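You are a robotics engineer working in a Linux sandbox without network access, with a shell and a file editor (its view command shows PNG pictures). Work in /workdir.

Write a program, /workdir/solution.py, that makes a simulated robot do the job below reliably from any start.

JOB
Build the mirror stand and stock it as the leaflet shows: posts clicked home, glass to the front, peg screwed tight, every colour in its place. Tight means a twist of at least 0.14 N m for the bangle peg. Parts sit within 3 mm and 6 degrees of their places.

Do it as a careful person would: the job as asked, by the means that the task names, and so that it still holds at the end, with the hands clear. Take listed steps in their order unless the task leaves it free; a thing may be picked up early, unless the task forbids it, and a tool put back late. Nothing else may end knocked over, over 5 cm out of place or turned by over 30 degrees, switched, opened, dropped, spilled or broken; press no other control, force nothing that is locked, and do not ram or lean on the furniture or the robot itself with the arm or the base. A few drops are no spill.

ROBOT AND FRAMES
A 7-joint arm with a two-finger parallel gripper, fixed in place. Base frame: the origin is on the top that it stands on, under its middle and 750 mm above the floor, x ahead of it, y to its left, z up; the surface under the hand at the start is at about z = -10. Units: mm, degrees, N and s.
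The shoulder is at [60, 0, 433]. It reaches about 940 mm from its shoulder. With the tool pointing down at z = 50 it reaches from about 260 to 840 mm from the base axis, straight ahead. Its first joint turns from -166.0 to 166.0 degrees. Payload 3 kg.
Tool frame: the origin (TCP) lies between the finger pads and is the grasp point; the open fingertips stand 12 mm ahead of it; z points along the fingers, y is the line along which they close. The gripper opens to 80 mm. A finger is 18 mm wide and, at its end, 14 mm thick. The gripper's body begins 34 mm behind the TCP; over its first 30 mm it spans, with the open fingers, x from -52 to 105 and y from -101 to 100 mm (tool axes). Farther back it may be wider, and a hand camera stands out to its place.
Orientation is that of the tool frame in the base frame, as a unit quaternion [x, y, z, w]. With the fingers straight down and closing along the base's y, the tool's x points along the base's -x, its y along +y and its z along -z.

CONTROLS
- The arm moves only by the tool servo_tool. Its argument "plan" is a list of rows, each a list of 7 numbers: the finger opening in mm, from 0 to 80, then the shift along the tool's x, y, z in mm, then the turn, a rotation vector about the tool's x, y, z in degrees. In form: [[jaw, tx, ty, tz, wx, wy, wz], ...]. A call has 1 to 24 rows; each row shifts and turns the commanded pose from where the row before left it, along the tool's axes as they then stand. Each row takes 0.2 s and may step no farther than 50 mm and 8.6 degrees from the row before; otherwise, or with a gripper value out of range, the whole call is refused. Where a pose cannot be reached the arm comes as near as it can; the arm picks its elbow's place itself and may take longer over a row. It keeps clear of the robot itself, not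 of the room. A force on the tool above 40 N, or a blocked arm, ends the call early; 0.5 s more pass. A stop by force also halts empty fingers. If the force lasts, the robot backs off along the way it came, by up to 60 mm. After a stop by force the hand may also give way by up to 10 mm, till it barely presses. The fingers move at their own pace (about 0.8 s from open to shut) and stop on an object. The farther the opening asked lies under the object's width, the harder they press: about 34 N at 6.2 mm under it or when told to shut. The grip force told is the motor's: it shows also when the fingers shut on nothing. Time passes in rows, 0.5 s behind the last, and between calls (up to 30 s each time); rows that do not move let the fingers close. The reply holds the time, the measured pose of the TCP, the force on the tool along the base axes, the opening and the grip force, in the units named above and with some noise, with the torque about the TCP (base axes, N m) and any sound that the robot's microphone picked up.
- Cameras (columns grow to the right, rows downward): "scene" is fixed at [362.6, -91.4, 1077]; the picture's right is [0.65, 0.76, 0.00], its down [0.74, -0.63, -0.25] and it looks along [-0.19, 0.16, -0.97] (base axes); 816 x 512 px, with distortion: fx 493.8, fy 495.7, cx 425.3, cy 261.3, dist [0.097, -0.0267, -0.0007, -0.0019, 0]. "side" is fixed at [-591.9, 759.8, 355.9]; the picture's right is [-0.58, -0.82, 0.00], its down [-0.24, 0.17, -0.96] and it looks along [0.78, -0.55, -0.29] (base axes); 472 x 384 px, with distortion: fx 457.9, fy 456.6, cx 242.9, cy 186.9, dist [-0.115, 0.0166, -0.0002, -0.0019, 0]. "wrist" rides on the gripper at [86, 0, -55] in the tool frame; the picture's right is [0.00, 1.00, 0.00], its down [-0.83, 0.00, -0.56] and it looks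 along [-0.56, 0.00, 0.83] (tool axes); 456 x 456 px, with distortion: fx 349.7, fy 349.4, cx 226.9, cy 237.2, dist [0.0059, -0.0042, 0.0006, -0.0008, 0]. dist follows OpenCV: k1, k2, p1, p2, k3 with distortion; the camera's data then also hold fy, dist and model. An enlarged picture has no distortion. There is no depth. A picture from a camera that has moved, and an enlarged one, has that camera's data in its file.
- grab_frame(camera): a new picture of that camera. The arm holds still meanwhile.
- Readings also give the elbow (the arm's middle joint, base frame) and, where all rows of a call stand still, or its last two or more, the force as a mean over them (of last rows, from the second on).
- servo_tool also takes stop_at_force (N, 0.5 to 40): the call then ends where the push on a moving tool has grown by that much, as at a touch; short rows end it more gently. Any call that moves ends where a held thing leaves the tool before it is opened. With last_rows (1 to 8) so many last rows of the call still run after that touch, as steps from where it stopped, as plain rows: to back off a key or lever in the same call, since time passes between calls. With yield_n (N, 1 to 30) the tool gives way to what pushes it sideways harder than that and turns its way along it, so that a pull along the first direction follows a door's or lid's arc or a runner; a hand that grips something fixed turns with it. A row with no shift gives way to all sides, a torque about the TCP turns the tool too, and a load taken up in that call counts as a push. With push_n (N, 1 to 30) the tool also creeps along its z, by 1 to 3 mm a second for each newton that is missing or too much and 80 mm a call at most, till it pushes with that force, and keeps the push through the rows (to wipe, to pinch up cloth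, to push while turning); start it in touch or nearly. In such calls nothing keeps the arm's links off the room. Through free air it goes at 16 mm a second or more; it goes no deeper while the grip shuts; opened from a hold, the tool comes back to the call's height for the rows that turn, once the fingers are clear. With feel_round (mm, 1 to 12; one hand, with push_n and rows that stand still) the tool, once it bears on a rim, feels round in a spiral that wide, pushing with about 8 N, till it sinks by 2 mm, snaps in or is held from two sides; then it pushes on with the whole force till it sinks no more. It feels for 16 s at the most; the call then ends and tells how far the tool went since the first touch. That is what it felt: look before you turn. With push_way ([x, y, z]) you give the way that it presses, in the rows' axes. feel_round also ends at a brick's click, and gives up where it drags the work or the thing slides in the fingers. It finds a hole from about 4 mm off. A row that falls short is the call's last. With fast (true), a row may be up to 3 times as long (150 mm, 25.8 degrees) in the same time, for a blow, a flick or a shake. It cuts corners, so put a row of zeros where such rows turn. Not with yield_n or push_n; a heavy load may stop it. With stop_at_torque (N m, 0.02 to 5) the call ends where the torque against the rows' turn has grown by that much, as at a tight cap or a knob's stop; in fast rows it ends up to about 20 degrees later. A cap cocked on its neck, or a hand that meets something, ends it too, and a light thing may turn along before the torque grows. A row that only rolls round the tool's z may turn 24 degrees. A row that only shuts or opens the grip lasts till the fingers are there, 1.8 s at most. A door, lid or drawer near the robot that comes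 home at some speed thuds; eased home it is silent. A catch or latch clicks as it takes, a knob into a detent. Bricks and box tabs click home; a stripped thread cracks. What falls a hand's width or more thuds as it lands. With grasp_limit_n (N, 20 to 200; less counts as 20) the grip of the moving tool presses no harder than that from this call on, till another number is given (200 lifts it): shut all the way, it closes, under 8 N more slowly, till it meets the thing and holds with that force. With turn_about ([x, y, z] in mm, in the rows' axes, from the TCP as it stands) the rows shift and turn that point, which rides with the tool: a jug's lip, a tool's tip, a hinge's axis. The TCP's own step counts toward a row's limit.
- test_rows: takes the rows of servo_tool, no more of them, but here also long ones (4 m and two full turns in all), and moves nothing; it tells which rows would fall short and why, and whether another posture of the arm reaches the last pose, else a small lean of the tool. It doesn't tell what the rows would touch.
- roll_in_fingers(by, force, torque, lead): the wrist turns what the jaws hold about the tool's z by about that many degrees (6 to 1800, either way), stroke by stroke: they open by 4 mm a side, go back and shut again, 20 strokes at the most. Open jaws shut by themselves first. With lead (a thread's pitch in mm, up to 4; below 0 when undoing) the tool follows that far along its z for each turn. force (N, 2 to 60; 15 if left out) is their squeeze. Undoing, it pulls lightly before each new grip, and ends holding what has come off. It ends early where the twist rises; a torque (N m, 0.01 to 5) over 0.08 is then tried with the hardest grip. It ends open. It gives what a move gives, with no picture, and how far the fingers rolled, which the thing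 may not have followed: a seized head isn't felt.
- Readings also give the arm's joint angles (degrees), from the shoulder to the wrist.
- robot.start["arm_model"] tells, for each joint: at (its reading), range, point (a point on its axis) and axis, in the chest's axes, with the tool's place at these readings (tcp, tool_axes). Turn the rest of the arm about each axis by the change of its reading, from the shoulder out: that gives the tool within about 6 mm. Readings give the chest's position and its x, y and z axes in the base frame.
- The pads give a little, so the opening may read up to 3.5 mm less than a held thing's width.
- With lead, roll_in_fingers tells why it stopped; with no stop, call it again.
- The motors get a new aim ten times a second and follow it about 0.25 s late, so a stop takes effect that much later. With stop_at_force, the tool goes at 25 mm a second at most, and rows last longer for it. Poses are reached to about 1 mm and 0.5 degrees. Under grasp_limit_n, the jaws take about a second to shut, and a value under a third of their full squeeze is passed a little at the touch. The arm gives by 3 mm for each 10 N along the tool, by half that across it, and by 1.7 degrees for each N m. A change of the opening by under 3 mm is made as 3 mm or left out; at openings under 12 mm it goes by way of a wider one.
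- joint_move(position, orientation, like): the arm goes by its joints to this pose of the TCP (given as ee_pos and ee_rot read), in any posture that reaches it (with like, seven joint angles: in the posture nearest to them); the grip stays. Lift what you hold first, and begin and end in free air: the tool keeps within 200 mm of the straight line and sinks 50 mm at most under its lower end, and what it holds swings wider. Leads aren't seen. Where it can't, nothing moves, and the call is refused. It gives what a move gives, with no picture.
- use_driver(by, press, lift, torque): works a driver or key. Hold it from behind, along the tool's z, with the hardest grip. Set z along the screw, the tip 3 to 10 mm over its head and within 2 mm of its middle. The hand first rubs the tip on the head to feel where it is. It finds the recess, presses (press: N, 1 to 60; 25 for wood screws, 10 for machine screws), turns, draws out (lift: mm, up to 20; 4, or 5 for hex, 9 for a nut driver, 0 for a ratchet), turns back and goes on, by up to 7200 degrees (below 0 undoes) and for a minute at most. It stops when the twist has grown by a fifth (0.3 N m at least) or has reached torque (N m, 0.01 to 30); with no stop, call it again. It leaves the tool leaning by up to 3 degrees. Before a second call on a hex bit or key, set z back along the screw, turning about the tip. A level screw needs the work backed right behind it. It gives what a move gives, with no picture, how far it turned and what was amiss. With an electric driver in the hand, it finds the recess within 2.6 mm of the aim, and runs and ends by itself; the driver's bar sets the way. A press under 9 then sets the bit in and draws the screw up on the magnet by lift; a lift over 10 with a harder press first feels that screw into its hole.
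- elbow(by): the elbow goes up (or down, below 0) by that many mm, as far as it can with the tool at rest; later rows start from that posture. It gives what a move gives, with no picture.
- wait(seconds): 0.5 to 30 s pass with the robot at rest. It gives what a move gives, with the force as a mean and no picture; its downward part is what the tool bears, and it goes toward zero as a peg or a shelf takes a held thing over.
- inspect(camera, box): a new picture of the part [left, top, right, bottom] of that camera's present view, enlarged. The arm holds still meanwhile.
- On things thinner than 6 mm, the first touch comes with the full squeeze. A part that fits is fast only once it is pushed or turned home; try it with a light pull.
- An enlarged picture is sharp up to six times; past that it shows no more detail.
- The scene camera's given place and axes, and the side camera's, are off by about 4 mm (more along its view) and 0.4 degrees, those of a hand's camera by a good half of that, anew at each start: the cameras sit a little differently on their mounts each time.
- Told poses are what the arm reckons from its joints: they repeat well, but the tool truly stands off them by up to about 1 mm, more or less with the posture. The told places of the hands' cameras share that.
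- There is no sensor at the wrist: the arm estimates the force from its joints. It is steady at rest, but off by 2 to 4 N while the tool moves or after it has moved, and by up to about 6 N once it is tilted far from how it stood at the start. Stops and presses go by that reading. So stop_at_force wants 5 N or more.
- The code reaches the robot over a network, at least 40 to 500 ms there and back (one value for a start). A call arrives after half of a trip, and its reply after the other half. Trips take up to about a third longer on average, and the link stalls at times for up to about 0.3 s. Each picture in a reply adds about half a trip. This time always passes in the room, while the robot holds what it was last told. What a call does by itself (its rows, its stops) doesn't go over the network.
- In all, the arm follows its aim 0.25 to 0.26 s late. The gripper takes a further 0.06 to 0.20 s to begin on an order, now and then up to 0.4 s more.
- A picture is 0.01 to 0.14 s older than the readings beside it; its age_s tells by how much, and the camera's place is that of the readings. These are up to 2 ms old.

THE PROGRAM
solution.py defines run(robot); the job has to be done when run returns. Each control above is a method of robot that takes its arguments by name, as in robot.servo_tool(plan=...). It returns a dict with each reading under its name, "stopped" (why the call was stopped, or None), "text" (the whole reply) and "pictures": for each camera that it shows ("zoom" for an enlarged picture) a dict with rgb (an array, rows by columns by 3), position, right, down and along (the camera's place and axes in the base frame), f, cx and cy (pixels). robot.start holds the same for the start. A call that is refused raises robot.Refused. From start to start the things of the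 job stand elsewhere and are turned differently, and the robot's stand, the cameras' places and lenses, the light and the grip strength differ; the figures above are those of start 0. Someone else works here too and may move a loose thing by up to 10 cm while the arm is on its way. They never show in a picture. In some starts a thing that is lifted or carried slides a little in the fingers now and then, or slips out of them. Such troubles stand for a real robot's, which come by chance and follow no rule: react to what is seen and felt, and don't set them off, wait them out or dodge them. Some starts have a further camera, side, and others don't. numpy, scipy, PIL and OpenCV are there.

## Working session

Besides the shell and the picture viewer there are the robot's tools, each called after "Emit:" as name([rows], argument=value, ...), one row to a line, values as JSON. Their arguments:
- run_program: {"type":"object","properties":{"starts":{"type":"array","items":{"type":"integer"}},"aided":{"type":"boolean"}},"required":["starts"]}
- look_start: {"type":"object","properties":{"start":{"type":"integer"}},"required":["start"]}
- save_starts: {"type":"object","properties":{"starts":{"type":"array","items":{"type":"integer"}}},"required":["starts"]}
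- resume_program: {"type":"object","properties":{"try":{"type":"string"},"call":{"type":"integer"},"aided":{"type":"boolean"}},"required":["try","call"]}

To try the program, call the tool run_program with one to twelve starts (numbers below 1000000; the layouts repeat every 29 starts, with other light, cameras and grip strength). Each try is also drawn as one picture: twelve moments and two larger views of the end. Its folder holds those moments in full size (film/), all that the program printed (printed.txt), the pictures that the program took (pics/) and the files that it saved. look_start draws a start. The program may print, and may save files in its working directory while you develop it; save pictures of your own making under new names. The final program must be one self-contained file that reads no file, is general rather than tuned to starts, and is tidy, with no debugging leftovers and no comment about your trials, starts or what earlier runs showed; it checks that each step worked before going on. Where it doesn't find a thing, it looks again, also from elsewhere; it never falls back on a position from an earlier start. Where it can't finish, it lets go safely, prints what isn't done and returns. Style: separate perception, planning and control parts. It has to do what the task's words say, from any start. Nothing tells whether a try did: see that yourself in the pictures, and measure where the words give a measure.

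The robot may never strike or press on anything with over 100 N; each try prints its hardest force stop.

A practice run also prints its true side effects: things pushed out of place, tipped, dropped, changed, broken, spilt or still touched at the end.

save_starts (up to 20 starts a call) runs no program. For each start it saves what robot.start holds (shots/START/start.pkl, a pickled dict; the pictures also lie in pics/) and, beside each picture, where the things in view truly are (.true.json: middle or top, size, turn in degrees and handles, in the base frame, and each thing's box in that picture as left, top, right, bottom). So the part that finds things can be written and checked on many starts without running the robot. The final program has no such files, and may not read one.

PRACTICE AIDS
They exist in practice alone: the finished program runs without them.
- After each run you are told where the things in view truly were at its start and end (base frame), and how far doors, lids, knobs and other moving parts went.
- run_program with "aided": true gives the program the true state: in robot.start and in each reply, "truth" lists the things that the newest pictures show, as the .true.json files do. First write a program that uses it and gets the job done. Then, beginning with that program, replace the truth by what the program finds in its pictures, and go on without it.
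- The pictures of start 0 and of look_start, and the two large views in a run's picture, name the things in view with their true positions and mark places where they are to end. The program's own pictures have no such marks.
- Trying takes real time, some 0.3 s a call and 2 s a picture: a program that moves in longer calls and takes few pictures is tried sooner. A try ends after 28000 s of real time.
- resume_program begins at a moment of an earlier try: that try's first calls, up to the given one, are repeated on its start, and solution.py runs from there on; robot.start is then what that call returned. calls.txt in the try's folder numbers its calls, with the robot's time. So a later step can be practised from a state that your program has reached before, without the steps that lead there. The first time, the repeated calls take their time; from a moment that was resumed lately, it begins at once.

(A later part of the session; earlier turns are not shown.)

Emit:
run_program(starts=[300,301,302,303,304,305,306,307,308,309,310,311])

```text
start 300: the program ran to its end; ended at 1124 s after 657 calls; force stops 0; side effects: none; picture: runs/051_start300/film.png
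truly, at the start (base frame, mm): mirror middle [23.0, 469.0, 64.0], turned -42.0 degrees; top rail middle [-100.0, 331.0, 16.0], turned -42.0 degrees; bangle middle [570.0, -28.0, 10.0], turned -44.0 degrees; lipstick rack middle [262.0, -117.0, 10.0], turned 131.0 degrees; brush holder middle [357.0, -216.0, 18.0], turned 72.0 degrees; red lipstick middle [538.0, -90.0, 38.0], turned -57.0 degrees; pink lipstick middle [472.0, -126.0, 38.0], turned 23.0 degrees; orange lipstick middle [510.0, -61.0, 38.0], turned -44.0 degrees; purple lipstick middle [483.0, -36.0, 38.0], turned -75.0 degrees; teal nail polish middle [491.0, 96.0, 35.0], turned -174.0 degrees; yellow nail polish middle [434.0, 19.0, 35.0], turned 49.0 degrees; black powder brush middle [613.0, 97.0, 7.0], turned -111.0 degrees; white blusher brush middle [515.0, 38.0, 63.0], turned -44.0 degrees; grooved post middle [-88.0, 434.0, 76.0], turned -42.0 degrees; grooved post middle [-44.0, 394.0, 76.0], turned -42.0 degrees; bangle peg middle [9.0, 348.0, 28.0], turned 138.0 degrees
truly, at the end (base frame, mm): mirror middle [308.0, 249.0, 80.0], turned -44.0 degrees; top rail middle [309.0, 249.0, 149.0], turned 136.0 degrees; bangle middle [343.0, 105.0, 26.0], turned 137.0 degrees; lipstick rack middle [223.0, 207.0, 20.0], turned 136.0 degrees; brush holder middle [159.0, 287.0, 28.0], turned -44.0 degrees; red lipstick middle [187.0, 241.0, 46.0], turned 46.0 degrees; pink lipstick middle [211.0, 218.0, 46.0], turned -44.0 degrees; orange lipstick middle [235.0, 195.0, 46.0], turned -134.0 degrees; purple lipstick middle [259.0, 173.0, 46.0], turned -133.0 degrees; teal nail polish middle [282.0, 133.0, 39.0], turned -174.0 degrees; yellow nail polish middle [315.0, 166.0, 39.0], turned 34.0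 degrees; black powder brush middle [173.0, 302.0, 71.0], turned 50.0 degrees; white blusher brush middle [145.0, 273.0, 71.0], turned 122.0 degrees; grooved post middle [372.0, 188.0, 80.0], turned 136.0 degrees; grooved post middle [245.0, 310.0, 80.0], turned -44.0 degrees; bangle peg middle [343.0, 105.0, 44.0], turned 126.0 degrees
The mirror stand is built and stocked.

start 301: the program ran to its end; ended at 1159 s after 604 calls; force stops 0; side effects: none; picture: runs/051_start301/film.png
truly, at the start (base frame, mm): mirror middle [-14.0, 588.0, 61.0], turned -28.0 degrees; top rail middle [-102.0, 425.0, 13.0], turned -28.0 degrees; bangle middle [503.0, 44.0, 7.0], turned -47.0 degrees; lipstick rack middle [309.0, -8.0, 13.0], turned -47.0 degrees; brush holder middle [400.0, -73.0, 22.0], turned -47.0 degrees; red lipstick middle [385.0, -5.0, 35.0], turned 157.0 degrees; pink lipstick middle [313.0, 78.0, 35.0], turned -47.0 degrees; orange lipstick middle [442.0, 14.0, 35.0], turned -47.0 degrees; purple lipstick middle [344.0, 45.0, 35.0], turned -47.0 degrees; teal nail polish middle [385.0, 146.0, 32.0], turned 125.0 degrees; yellow nail polish middle [421.0, 54.0, 32.0], turned 176.0 degrees; black powder brush middle [530.0, 237.0, 5.0], turned 48.0 degrees; white blusher brush middle [452.0, 113.0, 61.0], turned -47.0 degrees; grooved post middle [-115.0, 529.0, 73.0], turned -28.0 degrees; grooved post middle [-62.0, 500.0, 73.0], turned -28.0 degrees; bangle peg middle [0.0, 467.0, 25.0], turned 152.0 degrees
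truly, at the end (base frame, mm): mirror middle [262.0, 341.0, 77.0], turned -47.0 degrees; top rail middle [263.0, 340.0, 146.0], turned 133.0 degrees; bangle middle [289.0, 194.0, 23.0], turned -33.0 degrees; lipstick rack middle [174.0, 302.0, 17.0], turned 133.0 degrees; brush holder middle [114.0, 386.0, 26.0], turned 133.0 degrees; red lipstick middle [140.0, 338.0, 43.0], turned 133.0 degrees; pink lipstick middle [163.0, 314.0, 43.0], turned 43.0 degrees; orange lipstick middle [186.0, 290.0, 43.0], turned -136.0 degrees; purple lipstick middle [208.0, 265.0, 43.0], turned -47.0 degrees; teal nail polish middle [229.0, 225.0, 36.0], turned 91.0 degrees; yellow nail polish middle [264.0, 258.0, 36.0], turned 128.0 degrees; black powder brush middle [129.0, 400.0, 69.0], turned 77.0 degrees; white blusher brush middle [99.0, 372.0, 69.0], turned 118.0 degrees; grooved post middle [202.0, 404.0, 78.0], turned -47.0 degrees; grooved post middle [323.0, 276.0, 78.0], turned -47.0 degrees; bangle peg middle [290.0, 194.0, 41.0], turned 118.0 degrees
The mirror stand is built and stocked.

start 302: the program ran to its end; ended at 1137 s after 699 calls; force stops 0; side effects: none; picture: runs/051_start302/film.png
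truly, at the start (base frame, mm): mirror middle [550.0, 66.0, 60.0], turned -125.0 degrees; top rail middle [398.0, 172.0, 12.0], turned -125.0 degrees; bangle middle [89.0, -472.0, 6.0], turned 56.0 degrees; lipstick rack middle [-1.0, -297.0, 12.0], turned -130.0 degrees; brush holder middle [-55.0, -396.0, 21.0], turned -130.0 degrees; red lipstick middle [27.0, -360.0, 34.0], turned -130.0 degrees; pink lipstick middle [85.0, -291.0, 34.0], turned -130.0 degrees; orange lipstick middle [114.0, -544.0, 28.0], turned 43.0 degrees; purple lipstick middle [56.0, -326.0, 34.0], turned -130.0 degrees; teal nail polish middle [-3.0, -456.0, 31.0], turned -138.0 degrees; yellow nail polish middle [58.0, -391.0, 31.0], turned 53.0 degrees; black powder brush middle [213.0, -451.0, 3.0], turned -23.0 degrees; white blusher brush middle [136.0, -425.0, 60.0], turned -130.0 degrees; grooved post middle [502.0, 173.0, 72.0], turned -125.0 degrees; grooved post middle [468.0, 123.0, 72.0], turned -125.0 degrees; bangle peg middle [405.0, 61.0, 18.0], turned -57.0 degrees
truly, at the end (base frame, mm): mirror middle [338.0, -211.0, 76.0], turned -130.0 degrees; top rail middle [338.0, -211.0, 145.0], turned -130.0 degrees; bangle middle [196.0, -255.0, 22.0], turned 0.0 degrees; lipstick rack middle [290.0, -128.0, 16.0], turned -130.0 degrees; brush holder middle [366.0, -58.0, 25.0], turned 50.0 degrees; red lipstick middle [321.0, -90.0, 42.0], turned -40.0 degrees; pink lipstick middle [300.0, -115.0, 42.0], turned -40.0 degrees; orange lipstick middle [279.0, -141.0, 42.0], turned -40.0 degrees; purple lipstick middle [257.0, -165.0, 42.0], turned -130.0 degrees; teal nail polish middle [220.0, -191.0, 35.0], turned 151.0 degrees; yellow nail polish middle [256.0, -222.0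, 35.0], turned 32.0 degrees; black powder brush middle [382.0, -71.0, 68.0], turned -82.0 degrees; white blusher brush middle [351.0, -45.0, 68.0], turned 6.0 degrees; grooved post middle [281.0, -278.0, 76.0], turned -130.0 degrees; grooved post middle [395.0, -143.0, 76.0], turned -130.0 degrees; bangle peg middle [196.0, -254.0, 40.0], turned -48.0 degrees
Setback: the bangle peg has shifted
The mirror stand is built and stocked.

start 303: the program ran to its end; ended at 1051 s after 630 calls; force stops 0; side effects: none; picture: runs/051_start303/film.png
truly, at the start (base frame, mm): mirror middle [364.0, 2.0, 60.0], turned -85.0 degrees; top rail middle [179.0, -13.0, 12.0], turned -85.0 degrees; bangle middle [347.0, -703.0, 6.0], turned -91.0 degrees; lipstick rack middle [33.0, -511.0, 6.0], turned 51.0 degrees; brush holder middle [58.0, -708.0, 15.0], turned -145.0 degrees; red lipstick middle [234.0, -635.0, 34.0], turned -91.0 degrees; pink lipstick middle [236.0, -545.0, 34.0], turned -91.0 degrees; orange lipstick middle [259.0, -694.0, 34.0], turned 54.0 degrees; purple lipstick middle [235.0, -590.0, 34.0], turned -91.0 degrees; teal nail polish middle [296.0, -562.0, 31.0], turned -91.0 degrees; yellow nail polish middle [294.0, -622.0, 31.0], turned -91.0 degrees; black powder brush middle [361.0, -563.0, 60.0], turned -91.0 degrees; white blusher brush middle [359.0, -618.0, 60.0], turned -91.0 degrees; grooved post middle [259.0, 54.0, 72.0], turned -85.0 degrees; grooved post middle [264.0, -6.0, 72.0], turned -85.0 degrees; bangle peg middle [270.0, -76.0, 24.0], turned 95.0 degrees
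truly, at the end (base frame, mm): mirror middle [352.0, -322.0, 76.0], turned -92.0 degrees; top rail middle [352.0, -323.0, 145.0], turned 88.0 degrees; bangle middle [268.0, -445.0, 22.0], turned -78.0 degrees; lipstick rack middle [262.0, -288.0, 16.0], turned 89.0 degrees; brush holder middle [278.0, -186.0, 25.0], turned -91.0 degrees; red lipstick middle [263.0, -238.0, 42.0], turned -1.0 degrees; pink lipstick middle [262.0, -272.0, 42.0], turned -91.0 degrees; orange lipstick middle [261.0, -304.0, 42.0], turned -1.0 degrees; purple lipstick middle [261.0, -337.0, 42.0], turned -91.0 degrees; teal nail polish middle [247.0, -381.0, 35.0], turned -21.0 degrees; yellow nail polish middle [295.0, -383.0, 35.0], turned -94.0 degrees; black powder brush middle [298.0, -186.0, 68.0], turned -46.0 degrees; white blusher brush middle [258.0, -185.0, 68.0], turned -107.0 degrees; grooved post middle [349.0, -410.0, 76.0], turned -91.0 degrees; grooved post middle [354.0, -234.0, 76.0], turned 88.0 degrees; bangle peg middle [268.0, -445.0, 40.0], turned 114.0 degrees
Setback: the orange lipstick has shifted
The mirror stand is built and stocked.

start 304: the program ran to its end; ended at 1247 s after 649 calls; force stops 0; side effects: none; picture: runs/051_start304/film.png
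truly, at the start (base frame, mm): mirror middle [-1.0, 417.0, 63.0], turned 3.0 degrees; top rail middle [7.0, 233.0, 15.0], turned 3.0 degrees; bangle middle [744.0, 435.0, 9.0], turned -3.0 degrees; lipstick rack middle [639.0, 264.0, 15.0], turned -3.0 degrees; brush holder middle [618.0, 155.0, 18.0], turned -159.0 degrees; red lipstick middle [756.0, 365.0, 37.0], turned 100.0 degrees; pink lipstick middle [583.0, 329.0, 37.0], turned -3.0 degrees; orange lipstick middle [700.0, 344.0, 37.0], turned 111.0 degrees; purple lipstick middle [628.0, 327.0, 37.0], turned -3.0 degrees; teal nail polish middle [601.0, 388.0, 34.0], turned -3.0 degrees; yellow nail polish middle [759.0, 314.0, 34.0], turned 37.0 degrees; black powder brush middle [594.0, 436.0, 63.0], turned -142.0 degrees; white blusher brush middle [660.0, 450.0, 63.0], turned -3.0 degrees; grooved post middle [-56.0, 315.0, 76.0], turned 3.0 degrees; grooved post middle [4.0, 317.0, 76.0], turned 3.0 degrees; bangle peg middle [74.0, 321.0, 27.0], turned -177.0 degrees
truly, at the end (base frame, mm): mirror middle [351.0, 411.0, 79.0], turned 2.0 degrees; top rail middle [351.0, 411.0, 149.0], turned 2.0 degrees; bangle middle [478.0, 335.0, 25.0], turned 163.0 degrees; lipstick rack middle [321.0, 321.0, 19.0], turned 2.0 degrees; brush holder middle [218.0, 331.0, 28.0], turned -178.0 degrees; red lipstick middle [272.0, 320.0, 45.0], turned 2.0 degrees; pink lipstick middle [305.0, 320.0, 45.0], turned 2.0 degrees; orange lipstick middle [338.0, 321.0, 45.0], turned 93.0 degrees; purple lipstick middle [371.0, 322.0, 45.0], turned 1.0 degrees; teal nail polish middle [415.0, 311.0, 38.0], turned -137.0 degrees; yellow nail polish middle [414.0, 358.0, 38.0], turned 69.0 degrees; black powder brush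 middle [218.0, 351.0, 71.0], turned -2.0 degrees; white blusher brush middle [219.0, 311.0, 71.0], turned 1.0 degrees; grooved post middle [263.0, 409.0, 80.0], turned 2.0 degrees; grooved post middle [439.0, 414.0, 80.0], turned 1.0 degrees; bangle peg middle [478.0, 335.0, 44.0], turned -93.0 degrees
Setback: the arm does not reach there
Setback: the red lipstick has shifted
The mirror stand is built and stocked.

start 305: the program ran to its end; ended at 1019 s after 654 calls; force stops 0; side effects: none; picture: runs/051_start305/film.png
truly, at the start (base frame, mm): mirror middle [381.0, 216.0, 67.0], turned -94.0 degrees; top rail middle [196.0, 230.0, 19.0], turned -94.0 degrees; bangle middle [320.0, -523.0, 13.0], turned -43.0 degrees; lipstick rack middle [51.0, -303.0, 13.0], turned 70.0 degrees; brush holder middle [210.0, -520.0, 28.0], turned -91.0 degrees; red lipstick middle [236.0, -442.0, 41.0], turned 98.0 degrees; pink lipstick middle [231.0, -344.0, 41.0], turned -126.0 degrees; orange lipstick middle [414.0, -571.0, 35.0], turned -163.0 degrees; purple lipstick middle [273.0, -361.0, 41.0], turned -57.0 degrees; teal nail polish middle [313.0, -368.0, 38.0], turned -92.0 degrees; yellow nail polish middle [312.0, -428.0, 38.0], turned -91.0 degrees; black powder brush middle [374.0, -338.0, 17.0], turned -37.0 degrees; white blusher brush middle [377.0, -424.0, 67.0], turned -91.0 degrees; grooved post middle [285.0, 284.0, 80.0], turned -94.0 degrees; grooved post middle [281.0, 224.0, 80.0], turned -94.0 degrees; bangle peg middle [276.0, 154.0, 31.0], turned 86.0 degrees
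truly, at the end (base frame, mm): mirror middle [391.0, -137.0, 83.0], turned -99.0 degrees; top rail middle [390.0, -138.0, 153.0], turned 81.0 degrees; bangle middle [291.0, -248.0, 29.0], turned -97.0 degrees; lipstick rack middle [307.0, -91.0, 23.0], turned 81.0 degrees; brush holder middle [336.0, 8.0, 32.0], turned 81.0 degrees; red lipstick middle [315.0, -42.0, 49.0], turned 171.0 degrees; pink lipstick middle [309.0, -75.0, 49.0], turned -99.0 degrees; orange lipstick middle [304.0, -108.0, 49.0], turned -99.0 degrees; purple lipstick middle [299.0, -140.0, 49.0], turned -9.0 degrees; teal nail polish middle [280.0, -182.0, 42.0], turned -162.0 degrees; yellow nail polish middle [327.0, -190.0, 42.0], turned -131.0 degrees; black powder brush middle [355.0, 5.0, 75.0], turned -51.0 degrees; white blusher brush middle [316.0, 11.0, 75.0], turned 36.0 degrees; grooved post middle [405.0, -50.0, 84.0], turned -99.0 degrees; grooved post middle [377.0, -224.0, 84.0], turned 81.0 degrees; bangle peg middle [292.0, -248.0, 48.0], turned 48.0 degrees
The mirror stand is built and stocked.

start 306: the program ran to its end; ended at 565 s after 331 calls; force stops 0; side effects: none; picture: runs/051_start306/film.png
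truly, at the start (base frame, mm): mirror middle [554.0, 75.0, 67.0], turned -135.0 degrees; top rail middle [422.0, 205.0, 19.0], turned -135.0 degrees; bangle middle [85.0, -473.0, 13.0], turned -132.0 degrees; lipstick rack middle [16.0, -284.0, 19.0], turned -132.0 degrees; brush holder middle [-41.0, -381.0, 27.0], turned -132.0 degrees; red lipstick middle [26.0, -385.0, 41.0], turned -143.0 degrees; pink lipstick middle [39.0, -348.0, 41.0], turned 129.0 degrees; orange lipstick middle [50.0, -415.0, 41.0], turned -132.0 degrees; purple lipstick middle [26.0, -517.0, 35.0], turned 68.0 degrees; teal nail polish middle [137.0, -332.0, 38.0], turned -132.0 degrees; yellow nail polish middle [114.0, -290.0, 38.0], turned -120.0 degrees; black powder brush middle [186.0, -376.0, 66.0], turned -132.0 degrees; white blusher brush middle [149.0, -417.0, 66.0], turned -132.0 degrees; grooved post middle [525.0, 188.0, 79.0], turned -135.0 degrees; grooved post middle [482.0, 145.0, 79.0], turned -135.0 degrees; bangle peg middle [433.0, 95.0, 31.0], turned 45.0 degrees
truly, at the end (base frame, mm): mirror middle [292.0, -180.0, 30.0], turned 170.0 degrees; top rail middle [422.0, 205.0, 19.0], turned -135.0 degrees; bangle middle [85.0, -473.0, 13.0], turned -132.0 degrees; lipstick rack middle [16.0, -284.0, 19.0], turned -132.0 degrees; brush holder middle [-41.0, -381.0, 27.0], turned -132.0 degrees; red lipstick middle [26.0, -385.0, 41.0], turned -143.0 degrees; pink lipstick middle [39.0, -348.0, 41.0], turned 129.0 degrees; orange lipstick middle [50.0, -415.0, 41.0], turned -132.0 degrees; purple lipstick middle [26.0, -517.0, 35.0], turned 68.0 degrees; teal nail polish middle [137.0, -332.0, 38.0], turned -132.0 degrees; yellow nail polish middle [114.0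, -290.0, 38.0], turned -120.0 degrees; black powder brush middle [186.0, -376.0, 66.0], turned -132.0 degrees; white blusher brush middle [149.0, -417.0, 66.0], turned -132.0 degrees; grooved post middle [416.0, -149.0, 83.0], turned -138.0 degrees; grooved post middle [285.0, -266.0, 83.0], turned -138.0 degrees; bangle peg middle [433.0, 95.0, 31.0], turned 45.0 degrees
The mirror has slipped out of the hand.
Setback: the hand is empty
Stopping: the mirror is not to be found
Not done: mirror, top rail, bangle peg, brush holder, lipstick rack, red lipstick, pink lipstick, orange lipstick, purple lipstick, teal nail polish, yellow nail polish, bangle, black powder brush, white blusher brush

start 307: the program ran to its end; ended at 1471 s after 737 calls; force stops 0; side effects: none; picture: runs/051_start307/film.png
truly, at the start (base frame, mm): mirror middle [401.0, 366.0, 63.0], turned -84.0 degrees; top rail middle [217.0, 346.0, 15.0], turned -84.0 degrees; bangle middle [319.0, -371.0, 9.0], turned -98.0 degrees; lipstick rack middle [157.0, -252.0, 15.0], turned -98.0 degrees; brush holder middle [49.0, -237.0, 18.0], turned -40.0 degrees; red lipstick middle [214.0, -290.0, 37.0], turned -98.0 degrees; pink lipstick middle [323.0, -226.0, 37.0], turned 97.0 degrees; orange lipstick middle [195.0, -380.0, 37.0], turned 70.0 degrees; purple lipstick middle [200.0, -234.0, 37.0], turned -95.0 degrees; teal nail polish middle [256.0, -324.0, 34.0], turned -107.0 degrees; yellow nail polish middle [235.0, -390.0, 34.0], turned 170.0 degrees; black powder brush middle [480.0, -406.0, 6.0], turned 175.0 degrees; white blusher brush middle [341.0, -288.0, 63.0], turned -98.0 degrees; grooved post middle [295.0, 415.0, 75.0], turned -84.0 degrees;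 grooved post middle [301.0, 355.0, 75.0], turned -84.0 degrees; bangle peg middle [309.0, 286.0, 27.0], turned 96.0 degrees
truly, at the end (base frame, mm): mirror middle [389.0, -7.0, 79.0], turned -97.0 degrees; top rail middle [390.0, -6.0, 148.0], turned 83.0 degrees; bangle middle [295.0, -120.0, 25.0], turned -137.0 degrees; lipstick rack middle [304.0, 36.0, 19.0], turned 83.0 degrees; brush holder middle [330.0, 136.0, 28.0], turned -97.0 degrees; red lipstick middle [311.0, 85.0, 45.0], turned -7.0 degrees; pink lipstick middle [306.0, 52.0, 45.0], turned 173.0 degrees; orange lipstick middle [302.0, 20.0, 45.0], turned 83.0 degrees; purple lipstick middle [299.0, -13.0, 45.0], turned 173.0 degrees; teal nail polish middle [280.0, -55.0, 38.0], turned -85.0 degrees; yellow nail polish middle [327.0, -62.0, 38.0], turned 105.0 degrees; black powder brush middle [350.0, 134.0, 71.0], turned 49.0 degrees; white blusher brush middle [310.0, 139.0, 71.0], turned -68.0 degrees; grooved post middle [379.0, -94.0, 79.0], turned -97.0 degrees; grooved post middle [401.0, 80.0, 79.0], turned -97.0 degrees; bangle peg middle [295.0, -121.0, 43.0], turned 72.0 degrees
Setback: the top rail has shifted
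Setback: the bangle peg has shifted
Setback: the red lipstick has shifted
Setback: the bangle is not where it was
The mirror stand is built and stocked.

start 308: the program ran to its end; ended at 1150 s after 687 calls; force stops 0; side effects: none; picture: runs/051_start308/film.png
truly, at the start (base frame, mm): mirror middle [351.0, 244.0, 65.0], turned -82.0 degrees; top rail middle [168.0, 218.0, 17.0], turned -82.0 degrees; bangle middle [383.0, -462.0, 11.0], turned -87.0 degrees; lipstick rack middle [38.0, -306.0, 11.0], turned 79.0 degrees; brush holder middle [229.0, -485.0, 25.0], turned -87.0 degrees; red lipstick middle [326.0, -482.0, 39.0], turned 100.0 degrees; pink lipstick middle [249.0, -337.0, 39.0], turned -38.0 degrees; orange lipstick middle [317.0, -445.0, 39.0], turned -87.0 degrees; purple lipstick middle [278.0, -391.0, 39.0], turned 163.0 degrees; teal nail polish middle [292.0, -307.0, 36.0], turned -67.0 degrees; yellow nail polish middle [324.0, -385.0, 36.0], turned -87.0 degrees; black powder brush middle [471.0, -351.0, 8.0], turned 159.0 degrees; white blusher brush middle [389.0, -376.0, 64.0], turned -87.0 degrees; grooved post middle [244.0, 289.0, 77.0], turned -82.0 degrees; grooved post middle [252.0, 230.0, 77.0], turned -82.0 degrees; bangle peg middle [262.0, 161.0, 29.0], turned 98.0 degrees
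truly, at the end (base frame, mm): mirror middle [390.0, -82.0, 81.0], turned -88.0 degrees; top rail middle [390.0, -81.0, 150.0], turned 92.0 degrees; bangle middle [316.0, -209.0, 27.0], turned 26.0 degrees; lipstick rack middle [298.0, -53.0, 21.0], turned 93.0 degrees; brush holder middle [308.0, 50.0, 29.0], turned -87.0 degrees; red lipstick middle [296.0, -4.0, 47.0], turned 2.0 degrees; pink lipstick middle [297.0, -37.0, 47.0], turned -88.0 degrees; orange lipstick middle [299.0, -70.0, 47.0], turned -87.0 degrees; purple lipstick middle [300.0, -103.0, 47.0], turned -177.0 degrees; teal nail polish middle [290.0, -148.0, 40.0], turned -155.0 degrees; yellow nail polish middle [338.0, -145.0, 40.0], turned -145.0 degrees; black powder brush middle [328.0, 51.0, 72.0], turned 28.0 degrees; white blusher brush middle [288.0, 48.0, 72.0], turned 120.0 degrees; grooved post middle [386.0, 7.0, 81.0], turned 92.0 degrees; grooved post middle [394.0, -169.0, 81.0], turned 92.0 degrees; bangle peg middle [316.0, -210.0, 45.0], turned 56.0 degrees
Setback: the arm was stopped on its way
The purple lipstick has slipped out of the hand.
The mirror stand is built and stocked.

start 309: the program ran to its end; ended at 1406 s after 684 calls; force stops 0; side effects: none; picture: runs/051_start309/film.png
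truly, at the start (base frame, mm): mirror middle [395.0, 219.0, 58.0], turned -95.0 degrees; top rail middle [210.0, 235.0, 10.0], turned -95.0 degrees; bangle middle [368.0, -488.0, 4.0], turned -164.0 degrees; lipstick rack middle [49.0, -360.0, 4.0], turned 96.0 degrees; brush holder middle [200.0, -518.0, 19.0], turned -91.0 degrees; red lipstick middle [247.0, -470.0, 32.0], turned 164.0 degrees; pink lipstick middle [325.0, -374.0, 32.0], turned -153.0 degrees; orange lipstick middle [291.0, -507.0, 32.0], turned 147.0 degrees; purple lipstick middle [242.0, -394.0, 32.0], turned -91.0 degrees; teal nail polish middle [281.0, -371.0, 29.0], turned -102.0 degrees; yellow nail polish middle [282.0, -418.0, 29.0], turned 9.0 degrees; black powder brush middle [403.0, -338.0, 7.0], turned -122.0 degrees; white blusher brush middle [366.0, -421.0, 58.0], turned -91.0 degrees; grooved post middle [300.0, 288.0, 70.0], turned -95.0 degrees; grooved post middle [295.0, 228.0, 70.0], turned -95.0 degrees; bangle peg middle [289.0, 158.0, 22.0], turned 85.0 degrees
truly, at the end (base frame, mm): mirror middle [390.0, -125.0, 74.0], turned -91.0 degrees; top rail middle [389.0, -126.0, 143.0], turned 89.0 degrees; bangle middle [307.0, -249.0, 20.0], turned -165.0 degrees; lipstick rack middle [299.0, -92.0, 14.0], turned -91.0 degrees; brush holder middle [315.0, 11.0, 23.0], turned -91.0 degrees; red lipstick middle [300.0, -42.0, 40.0], turned 179.0 degrees; pink lipstick middle [300.0, -75.0, 40.0], turned 89.0 degrees; orange lipstick middle [299.0, -108.0, 40.0], turned 89.0 degrees; purple lipstick middle [298.0, -141.0, 40.0], turned -91.0 degrees; teal nail polish middle [285.0, -186.0, 33.0], turned -165.0 degrees; yellow nail polish middle [333.0, -187.0, 33.0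], turned -39.0 degrees; black powder brush middle [335.0, 11.0, 66.0], turned -5.0 degrees; white blusher brush middle [294.0, 11.0, 66.0], turned 88.0 degrees; grooved post middle [391.0, -38.0, 75.0], turned -91.0 degrees; grooved post middle [387.0, -214.0, 75.0], turned 89.0 degrees; bangle peg middle [307.0, -249.0, 40.0], turned -35.0 degrees
Setback: the black powder brush is not in its place
The mirror stand is built and stocked.

start 310: the program ran to its end; ended at 1359 s after 824 calls; force stops 0; side effects: none; picture: runs/051_start310/film.png
truly, at the start (base frame, mm): mirror middle [78.0, 432.0, 59.0], turned -45.0 degrees; top rail middle [-52.0, 300.0, 11.0], turned -45.0 degrees; bangle middle [595.0, -76.0, 5.0], turned -44.0 degrees; lipstick rack middle [404.0, -137.0, 11.0], turned -44.0 degrees; brush holder middle [498.0, -198.0, 19.0], turned -44.0 degrees; red lipstick middle [387.0, -59.0, 33.0], turned -88.0 degrees; pink lipstick middle [555.0, -155.0, 33.0], turned -173.0 degrees; orange lipstick middle [478.0, -274.0, 27.0], turned 148.0 degrees; purple lipstick middle [543.0, -112.0, 33.0], turned -72.0 degrees; teal nail polish middle [456.0, -18.0, 30.0], turned -44.0 degrees; yellow nail polish middle [499.0, -60.0, 30.0], turned -44.0 degrees; black powder brush middle [497.0, 95.0, 2.0], turned -111.0 degrees; white blusher brush middle [541.0, -10.0, 58.0], turned -44.0 degrees; grooved post middle [-35.0, 403.0, 71.0], turned -45.0 degrees; grooved post middle [8.0, 361.0, 71.0], turned -45.0 degrees; bangle peg middle [49.0, 296.0, 17.0], turned -18.0 degrees
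truly, at the end (base frame, mm): mirror middle [340.0, 195.0, 75.0], turned -51.0 degrees; top rail middle [340.0, 194.0, 144.0], turned 129.0 degrees; bangle middle [355.0, 47.0, 21.0], turned 55.0 degrees; lipstick rack middle [250.0, 163.0, 15.0], turned -51.0 degrees; brush holder middle [196.0, 252.0, 23.0], turned 129.0 degrees; red lipstick middle [218.0, 201.0, 41.0], turned -51.0 degrees; pink lipstick middle [239.0, 176.0, 41.0], turned 129.0 degrees; orange lipstick middle [260.0, 150.0, 41.0], turned -142.0 degrees; purple lipstick middle [281.0, 124.0, 41.0], turned -140.0 degrees; teal nail polish middle [298.0, 83.0, 34.0], turned -3.0 degrees; yellow nail polish middle [336.0, 112.0, 34.0], turned -108.0 degrees; black powder brush middle [212.0, 265.0, 66.0], turned 5.0 degrees; white blusher brush middle [180.0, 239.0, 66.0], turned 84.0 degrees; grooved post middle [395.0, 126.0, 75.0], turned -52.0 degrees; grooved post middle [285.0, 263.0, 75.0], turned -51.0 degrees; bangle peg middle [356.0, 47.0, 39.0], turned -32.0 degrees
The mirror stand is built and stocked.

start 311: the program ran to its end; ended at 1250 s after 715 calls; force stops 0; side effects: none; picture: runs/051_start311/film.png
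truly, at the start (base frame, mm): mirror middle [349.0, 288.0, 65.0], turned -64.0 degrees; top rail middle [183.0, 207.0, 17.0], turned -64.0 degrees; bangle middle [437.0, -482.0, 11.0], turned -25.0 degrees; lipstick rack middle [233.0, -444.0, 17.0], turned -79.0 degrees; brush holder middle [87.0, -392.0, 20.0], turned 8.0 degrees; red lipstick middle [310.0, -462.0, 39.0], turned -85.0 degrees; pink lipstick middle [314.0, -505.0, 39.0], turned -6.0 degrees; orange lipstick middle [365.0, -489.0, 39.0], turned 167.0 degrees; purple lipstick middle [291.0, -418.0, 39.0], turned -79.0 degrees; teal nail polish middle [344.0, -377.0, 36.0], turned -79.0 degrees; yellow nail polish middle [355.0, -436.0, 36.0], turned -79.0 degrees; black powder brush middle [408.0, -366.0, 65.0], turned -79.0 degrees; white blusher brush middle [418.0, -420.0, 65.0], turned -79.0 degrees; grooved post middle [233.0, 298.0, 78.0], turned -64.0 degrees; grooved post middle [260.0, 244.0, 78.0], turned -64.0 degrees; bangle peg middle [291.0, 181.0, 29.0], turned 116.0 degrees
truly, at the end (base frame, mm): mirror middle [416.0, -99.0, 81.0], turned -88.0 degrees; top rail middle [417.0, -99.0, 151.0], turned 92.0 degrees; bangle middle [343.0, -227.0, 27.0], turned 96.0 degrees; lipstick rack middle [326.0, -71.0, 21.0], turned -88.0 degrees; brush holder middle [335.0, 32.0, 30.0], turned 92.0 degrees; red lipstick middle [324.0, -22.0, 47.0], turned 2.0 degrees; pink lipstick middle [325.0, -55.0, 47.0], turned 92.0 degrees; orange lipstick middle [327.0, -88.0, 47.0], turned 93.0 degrees; purple lipstick middle [328.0, -121.0, 47.0], turned -88.0 degrees; teal nail polish middle [317.0, -165.0, 40.0], turned -16.0 degrees; yellow nail polish middle [364.0, -164.0, 40.0], turned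 -137.0 degrees; black powder brush middle [355.0, 33.0, 73.0], turned 34.0 degrees; white blusher brush middle [315.0, 31.0, 73.0], turned 108.0 degrees; grooved post middle [413.0, -12.0, 82.0], turned -88.0 degrees; grooved post middle [420.0, -187.0, 82.0], turned 92.0 degrees; bangle peg middle [342.0, -228.0, 46.0], turned 15.0 degrees
Setback: the arm was stopped on its way
The bangle has slipped out of the hand.
The mirror stand is built and stocked.
```

View /workdir/runs/051_start306/film.png

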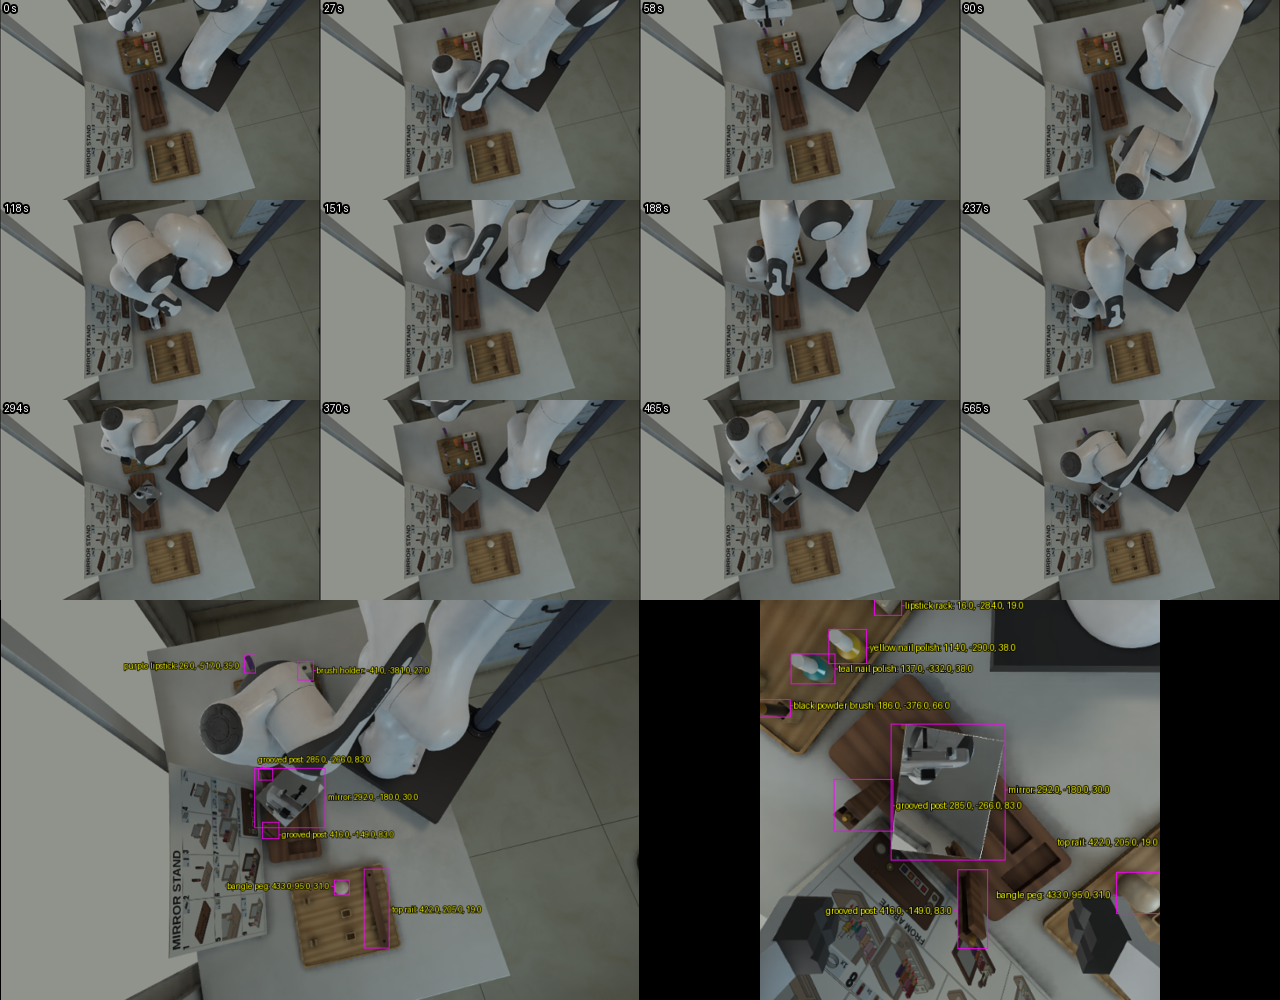

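```bash
cd /workdir/runs/051_start306; ls . film; ls pics | wc -l; sed -n 150,200p calls.txt | cut -c1-220
```

```text
.:
calls.txt
film
film.png
pics
printed.txt
solution.py

film:
00_0s.png
01_27s.png
02_58s.png
03_90s.png
04_118s.png
05_151s.png
06_188s.png
07_237s.png
08_294s.png
09_370s.png
10_465s.png
11_565s.png
170
150 249.8 s servo_tool
151 250.6 s servo_tool
152 251.4 s servo_tool
153 253.9 s servo_tool
154 255.5 s servo_tool
155 257.3 s servo_tool
156 258.0 s test_rows
157 263.4 s servo_tool
158 264.6 s servo_tool
159 264.8 s inspect
160 265.5 s inspect
161 269.3 s servo_tool
162 270.1 s servo_tool
163 270.9 s servo_tool
164 273.1 s servo_tool
165 278.9 s servo_tool
166 280.6 s servo_tool
167 282.1 s servo_tool
168 283.3 s servo_tool
169 283.5 s test_rows
170 287.2 s servo_tool
171 289.0 s servo_tool
172 289.1 s inspect
173 289.5 s test_rows
174 293.9 s servo_tool
175 294.0 s inspect
176 294.4 s test_rows
177 297.8 s servo_tool
178 297.9 s inspect
179 299.1 s test_rows
180 301.5 s servo_tool
181 301.6 s inspect
182 301.9 s test_rows
183 307.4 s servo_tool
184 308.6 s servo_tool
185 308.7 s inspect
186 309.3 s test_rows
187 314.8 s servo_tool
188 315.8 s servo_tool
189 315.9 s inspect
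190 316.2 s test_rows
191 319.0 s servo_tool
192 319.1 s inspect
193 319.4 s test_rows
194 322.9 s servo_tool
195 323.0 s inspect
196 324.6 s test_rows
197 327.6 s servo_tool
198 327.8 s inspect
199 328.1 s test_rows
200 331.7 s servo_tool
```

```bash
cd /workdir/runs/051_start306; ls pics/*.png | sed -n 28,48p | tr '\n' ' '; sed -n 138,150p calls.txt; cd /workdir/dev; cat mont.py | head -20; cp /workdir/solution.py /workdir/dev/final_051.py
```

```text
pics/141_zoom.png pics/145_zoom.png pics/159_zoom.png pics/160_zoom.png pics/170_zoom.png pics/171_zoom.png pics/175_zoom.png pics/189_zoom.png pics/190_zoom.png pics/203_zoom.png pics/207_zoom.png pics/210_zoom.png pics/213_zoom.png pics/217_zoom.png pics/222_zoom.png pics/225_zoom.png pics/228_zoom.png pics/231_zoom.png pics/235_zoom.png pics/238_zoom.png pics/241_zoom.png 138 233.1 s servo_tool
139 236.9 s servo_tool
140 238.3 s servo_tool
141 240.0 s servo_tool
142 240.1 s inspect
143 240.4 s inspect
144 241.2 s test_rows
145 243.8 s servo_tool
146 245.3 s servo_tool
147 245.4 s inspect
148 246.7 s servo_tool
149 248.9 s servo_tool
150 249.8 s servo_tool
import sys,cv2,numpy as np
def mont(ims,cols,out,scale=1,labels=None):
    ims=[cv2.resize(i,None,fx=scale,fy=scale,interpolation=cv2.INTER_AREA if scale<1 else cv2.INTER_CUBIC) for i in ims]
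    h=max(i.shape[0] for i in ims);w=max(i.shape[1] for i in ims)
    rows=(len(ims)+cols-1)//cols
    M=np.zeros((rows*h,cols*w,3),np.uint8)
    for k,i in enumerate(ims):
        if i.ndim==2: i=np.dstack([i]*3)
        M[k//cols*h:k//cols*h+i.shape[0],k%cols*w:k%cols*w+i.shape[1]]=i
        if labels: cv2.putText(M,str(labels[k]),(k%cols*w+3,k//cols*h+15),0,0.5,(0,255,255),1)
    cv2.imwrite(out,M)
if __name__=='__main__':
    out,cols,scale=sys.argv[1],int(sys.argv[2]),float(sys.argv[3])
    mont([cv2.imread(f) for f in sys.argv[4:]],cols,out,scale,[f[-24:] for f in sys.argv[4:]])
```

```bash
cd /workdir/runs/051_start306/pics; python3 /workdir/dev/mont.py /tmp/a.png 3 0.8 175_zoom.png 189_zoom.png 190_zoom.png 203_zoom.png 207_zoom.png 210_zoom.png
```

```text
(no output)
```

View /tmp/a.png

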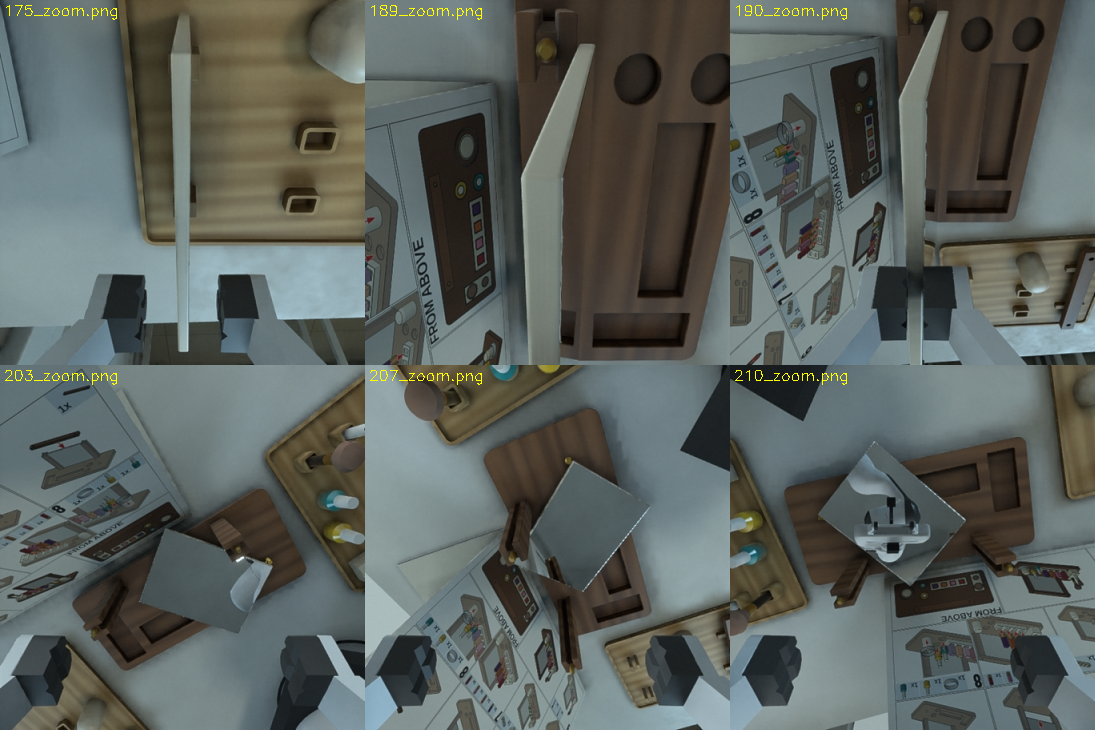

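```bash
cd /workdir; cat > solution.py <<'EOF'
def run(robot):
    s=robot.start
    print({k:s[k] for k in s if k not in('pictures','truth','text','arm_model','chest axes','chest position','elbow')})
    print([t for t in s.get('truth',[]) if t['name']=='mirror'])
    print(' '*10)
EOF
```

```text
(no output)
```

Emit:
resume_program(try="051_start306", call=155, aided=true)

```text
start 306: the program ran to its end; ended at 257 s after 0 calls; force stops 0; side effects: mirror is still touched; picture: runs/052_start306/film.png
truly, at the start (base frame, mm): mirror middle [554.0, 75.0, 67.0], turned -135.0 degrees; top rail middle [422.0, 205.0, 19.0], turned -135.0 degrees; bangle middle [85.0, -473.0, 13.0], turned -132.0 degrees; lipstick rack middle [16.0, -284.0, 19.0], turned -132.0 degrees; brush holder middle [-41.0, -381.0, 27.0], turned -132.0 degrees; red lipstick middle [26.0, -385.0, 41.0], turned -143.0 degrees; pink lipstick middle [39.0, -348.0, 41.0], turned 129.0 degrees; orange lipstick middle [50.0, -415.0, 41.0], turned -132.0 degrees; purple lipstick middle [26.0, -517.0, 35.0], turned 68.0 degrees; teal nail polish middle [137.0, -332.0, 38.0], turned -132.0 degrees; yellow nail polish middle [114.0, -290.0, 38.0], turned -120.0 degrees; black powder brush middle [186.0, -376.0, 66.0], turned -132.0 degrees; white blusher brush middle [149.0, -417.0, 66.0], turned -132.0 degrees; grooved post middle [525.0, 188.0, 79.0], turned -135.0 degrees; grooved post middle [482.0, 145.0, 79.0], turned -135.0 degrees; bangle peg middle [433.0, 95.0, 31.0], turned 45.0 degrees
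truly, at the end (base frame, mm): mirror middle [554.0, 75.0, 92.0], turned -135.0 degrees; top rail middle [422.0, 205.0, 19.0], turned -135.0 degrees; bangle middle [85.0, -473.0, 13.0], turned -132.0 degrees; lipstick rack middle [16.0, -284.0, 19.0], turned -132.0 degrees; brush holder middle [-41.0, -381.0, 27.0], turned -132.0 degrees; red lipstick middle [26.0, -385.0, 41.0], turned -143.0 degrees; pink lipstick middle [39.0, -348.0, 41.0], turned 129.0 degrees; orange lipstick middle [50.0, -415.0, 41.0], turned -132.0 degrees; purple lipstick middle [26.0, -517.0, 35.0], turned 68.0 degrees; teal nail polish middle [137.0, -332.0, 38.0], turned -132.0 degrees; yellow nail polish middle [114.0, -290.0, 38.0], turned -120.0 degrees; black powder brush middle [186.0, -376.0, 66.0], turned -132.0 degrees; white blusher brush middle [149.0, -417.0, 66.0], turned -132.0 degrees; grooved post middle [413.0, -151.0, 83.0], turned -139.0 degrees; grooved post middle [279.0, -266.0, 83.0], turned -139.0 degrees; bangle peg middle [433.0, 95.0, 31.0], turned 45.0 degrees
{'stopped': None, 'clock': 257.3, 'ee_pos': [543.8, 64.2, 159.6], 'ee_rot': [-0.385, 0.923, -0.002, 0.0], 'force': [0.7, 1.1, -1.6], 'torque': [-0.17, 0.19, -0.11], 'grip_width': 5.6, 'grip_force': 40.1, 'joint angles': [10.2, 21.0, -2.3, 138.8, 1.8, 20.2, -38.9], "joints allow a turn about the tool's z of": [200.0, -210.0]}
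[{'name': 'mirror', 'centre': [554.0, 75.0, 92.0], 'size': [164.0, 6.0, 124.0], 'yaw': -135.0, 'tilt': 0, 'foot_top_z': [30.0, 154.0]}]
```

Emit:
resume_program(try="051_start306", call=160, aided=true)

```text
start 306: the program ran to its end; ended at 266 s after 0 calls; force stops 0; side effects: mirror is still touched; picture: runs/053_start306/film.png
truly, at the start (base frame, mm): mirror middle [554.0, 75.0, 67.0], turned -135.0 degrees; top rail middle [422.0, 205.0, 19.0], turned -135.0 degrees; bangle middle [85.0, -473.0, 13.0], turned -132.0 degrees; lipstick rack middle [16.0, -284.0, 19.0], turned -132.0 degrees; brush holder middle [-41.0, -381.0, 27.0], turned -132.0 degrees; red lipstick middle [26.0, -385.0, 41.0], turned -143.0 degrees; pink lipstick middle [39.0, -348.0, 41.0], turned 129.0 degrees; orange lipstick middle [50.0, -415.0, 41.0], turned -132.0 degrees; purple lipstick middle [26.0, -517.0, 35.0], turned 68.0 degrees; teal nail polish middle [137.0, -332.0, 38.0], turned -132.0 degrees; yellow nail polish middle [114.0, -290.0, 38.0], turned -120.0 degrees; black powder brush middle [186.0, -376.0, 66.0], turned -132.0 degrees; white blusher brush middle [149.0, -417.0, 66.0], turned -132.0 degrees; grooved post middle [525.0, 188.0, 79.0], turned -135.0 degrees; grooved post middle [482.0, 145.0, 79.0], turned -135.0 degrees; bangle peg middle [433.0, 95.0, 31.0], turned 45.0 degrees
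truly, at the end (base frame, mm): mirror middle [341.0, -203.0, 202.0], turned -139.0 degrees; top rail middle [422.0, 205.0, 19.0], turned -135.0 degrees; bangle middle [85.0, -473.0, 13.0], turned -132.0 degrees; lipstick rack middle [16.0, -284.0, 19.0], turned -132.0 degrees; brush holder middle [-41.0, -381.0, 27.0], turned -132.0 degrees; red lipstick middle [26.0, -385.0, 41.0], turned -143.0 degrees; pink lipstick middle [39.0, -348.0, 41.0], turned 129.0 degrees; orange lipstick middle [50.0, -415.0, 41.0], turned -132.0 degrees; purple lipstick middle [26.0, -517.0, 35.0], turned 68.0 degrees; teal nail polish middle [137.0, -332.0, 38.0], turned -132.0 degrees; yellow nail polish middle [114.0, -290.0, 38.0], turned -120.0 degrees; grooved post middle [413.0, -151.0, 83.0], turned -139.0 degrees; grooved post middle [279.0, -266.0, 83.0], turned -139.0 degrees; bangle peg middle [433.0, 95.0, 31.0], turned 45.0 degrees; mirror base middle [310.0, -167.0, 16.0], turned -139.0 degrees; mirror leaflet middle [548.0, -213.0, 132.0], turned -140.0 degrees
{'stopped': None, 'clock': 265.5, 'ee_pos': [334.0, -218.2, 269.5], 'ee_rot': [-0.346, 0.938, 0.007, -0.001], 'force': [-2.4, 3.2, -2.5], 'torque': [0.07, 0.37, 0.2], 'grip_width': 5.8, 'grip_force': 40.3, 'joint angles': [-14.9, -17.7, -26.8, 163.8, -14.0, 33.7, -69.3], '1.05 times; it has an f, cx and cy of its own': ''}
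[{'name': 'mirror', 'centre': [341.0, -203.0, 202.0], 'size': [164.0, 6.0, 124.0], 'yaw': -139.0, 'tilt': 6, 'foot_top_z': [140.0, 264.0]}]
```

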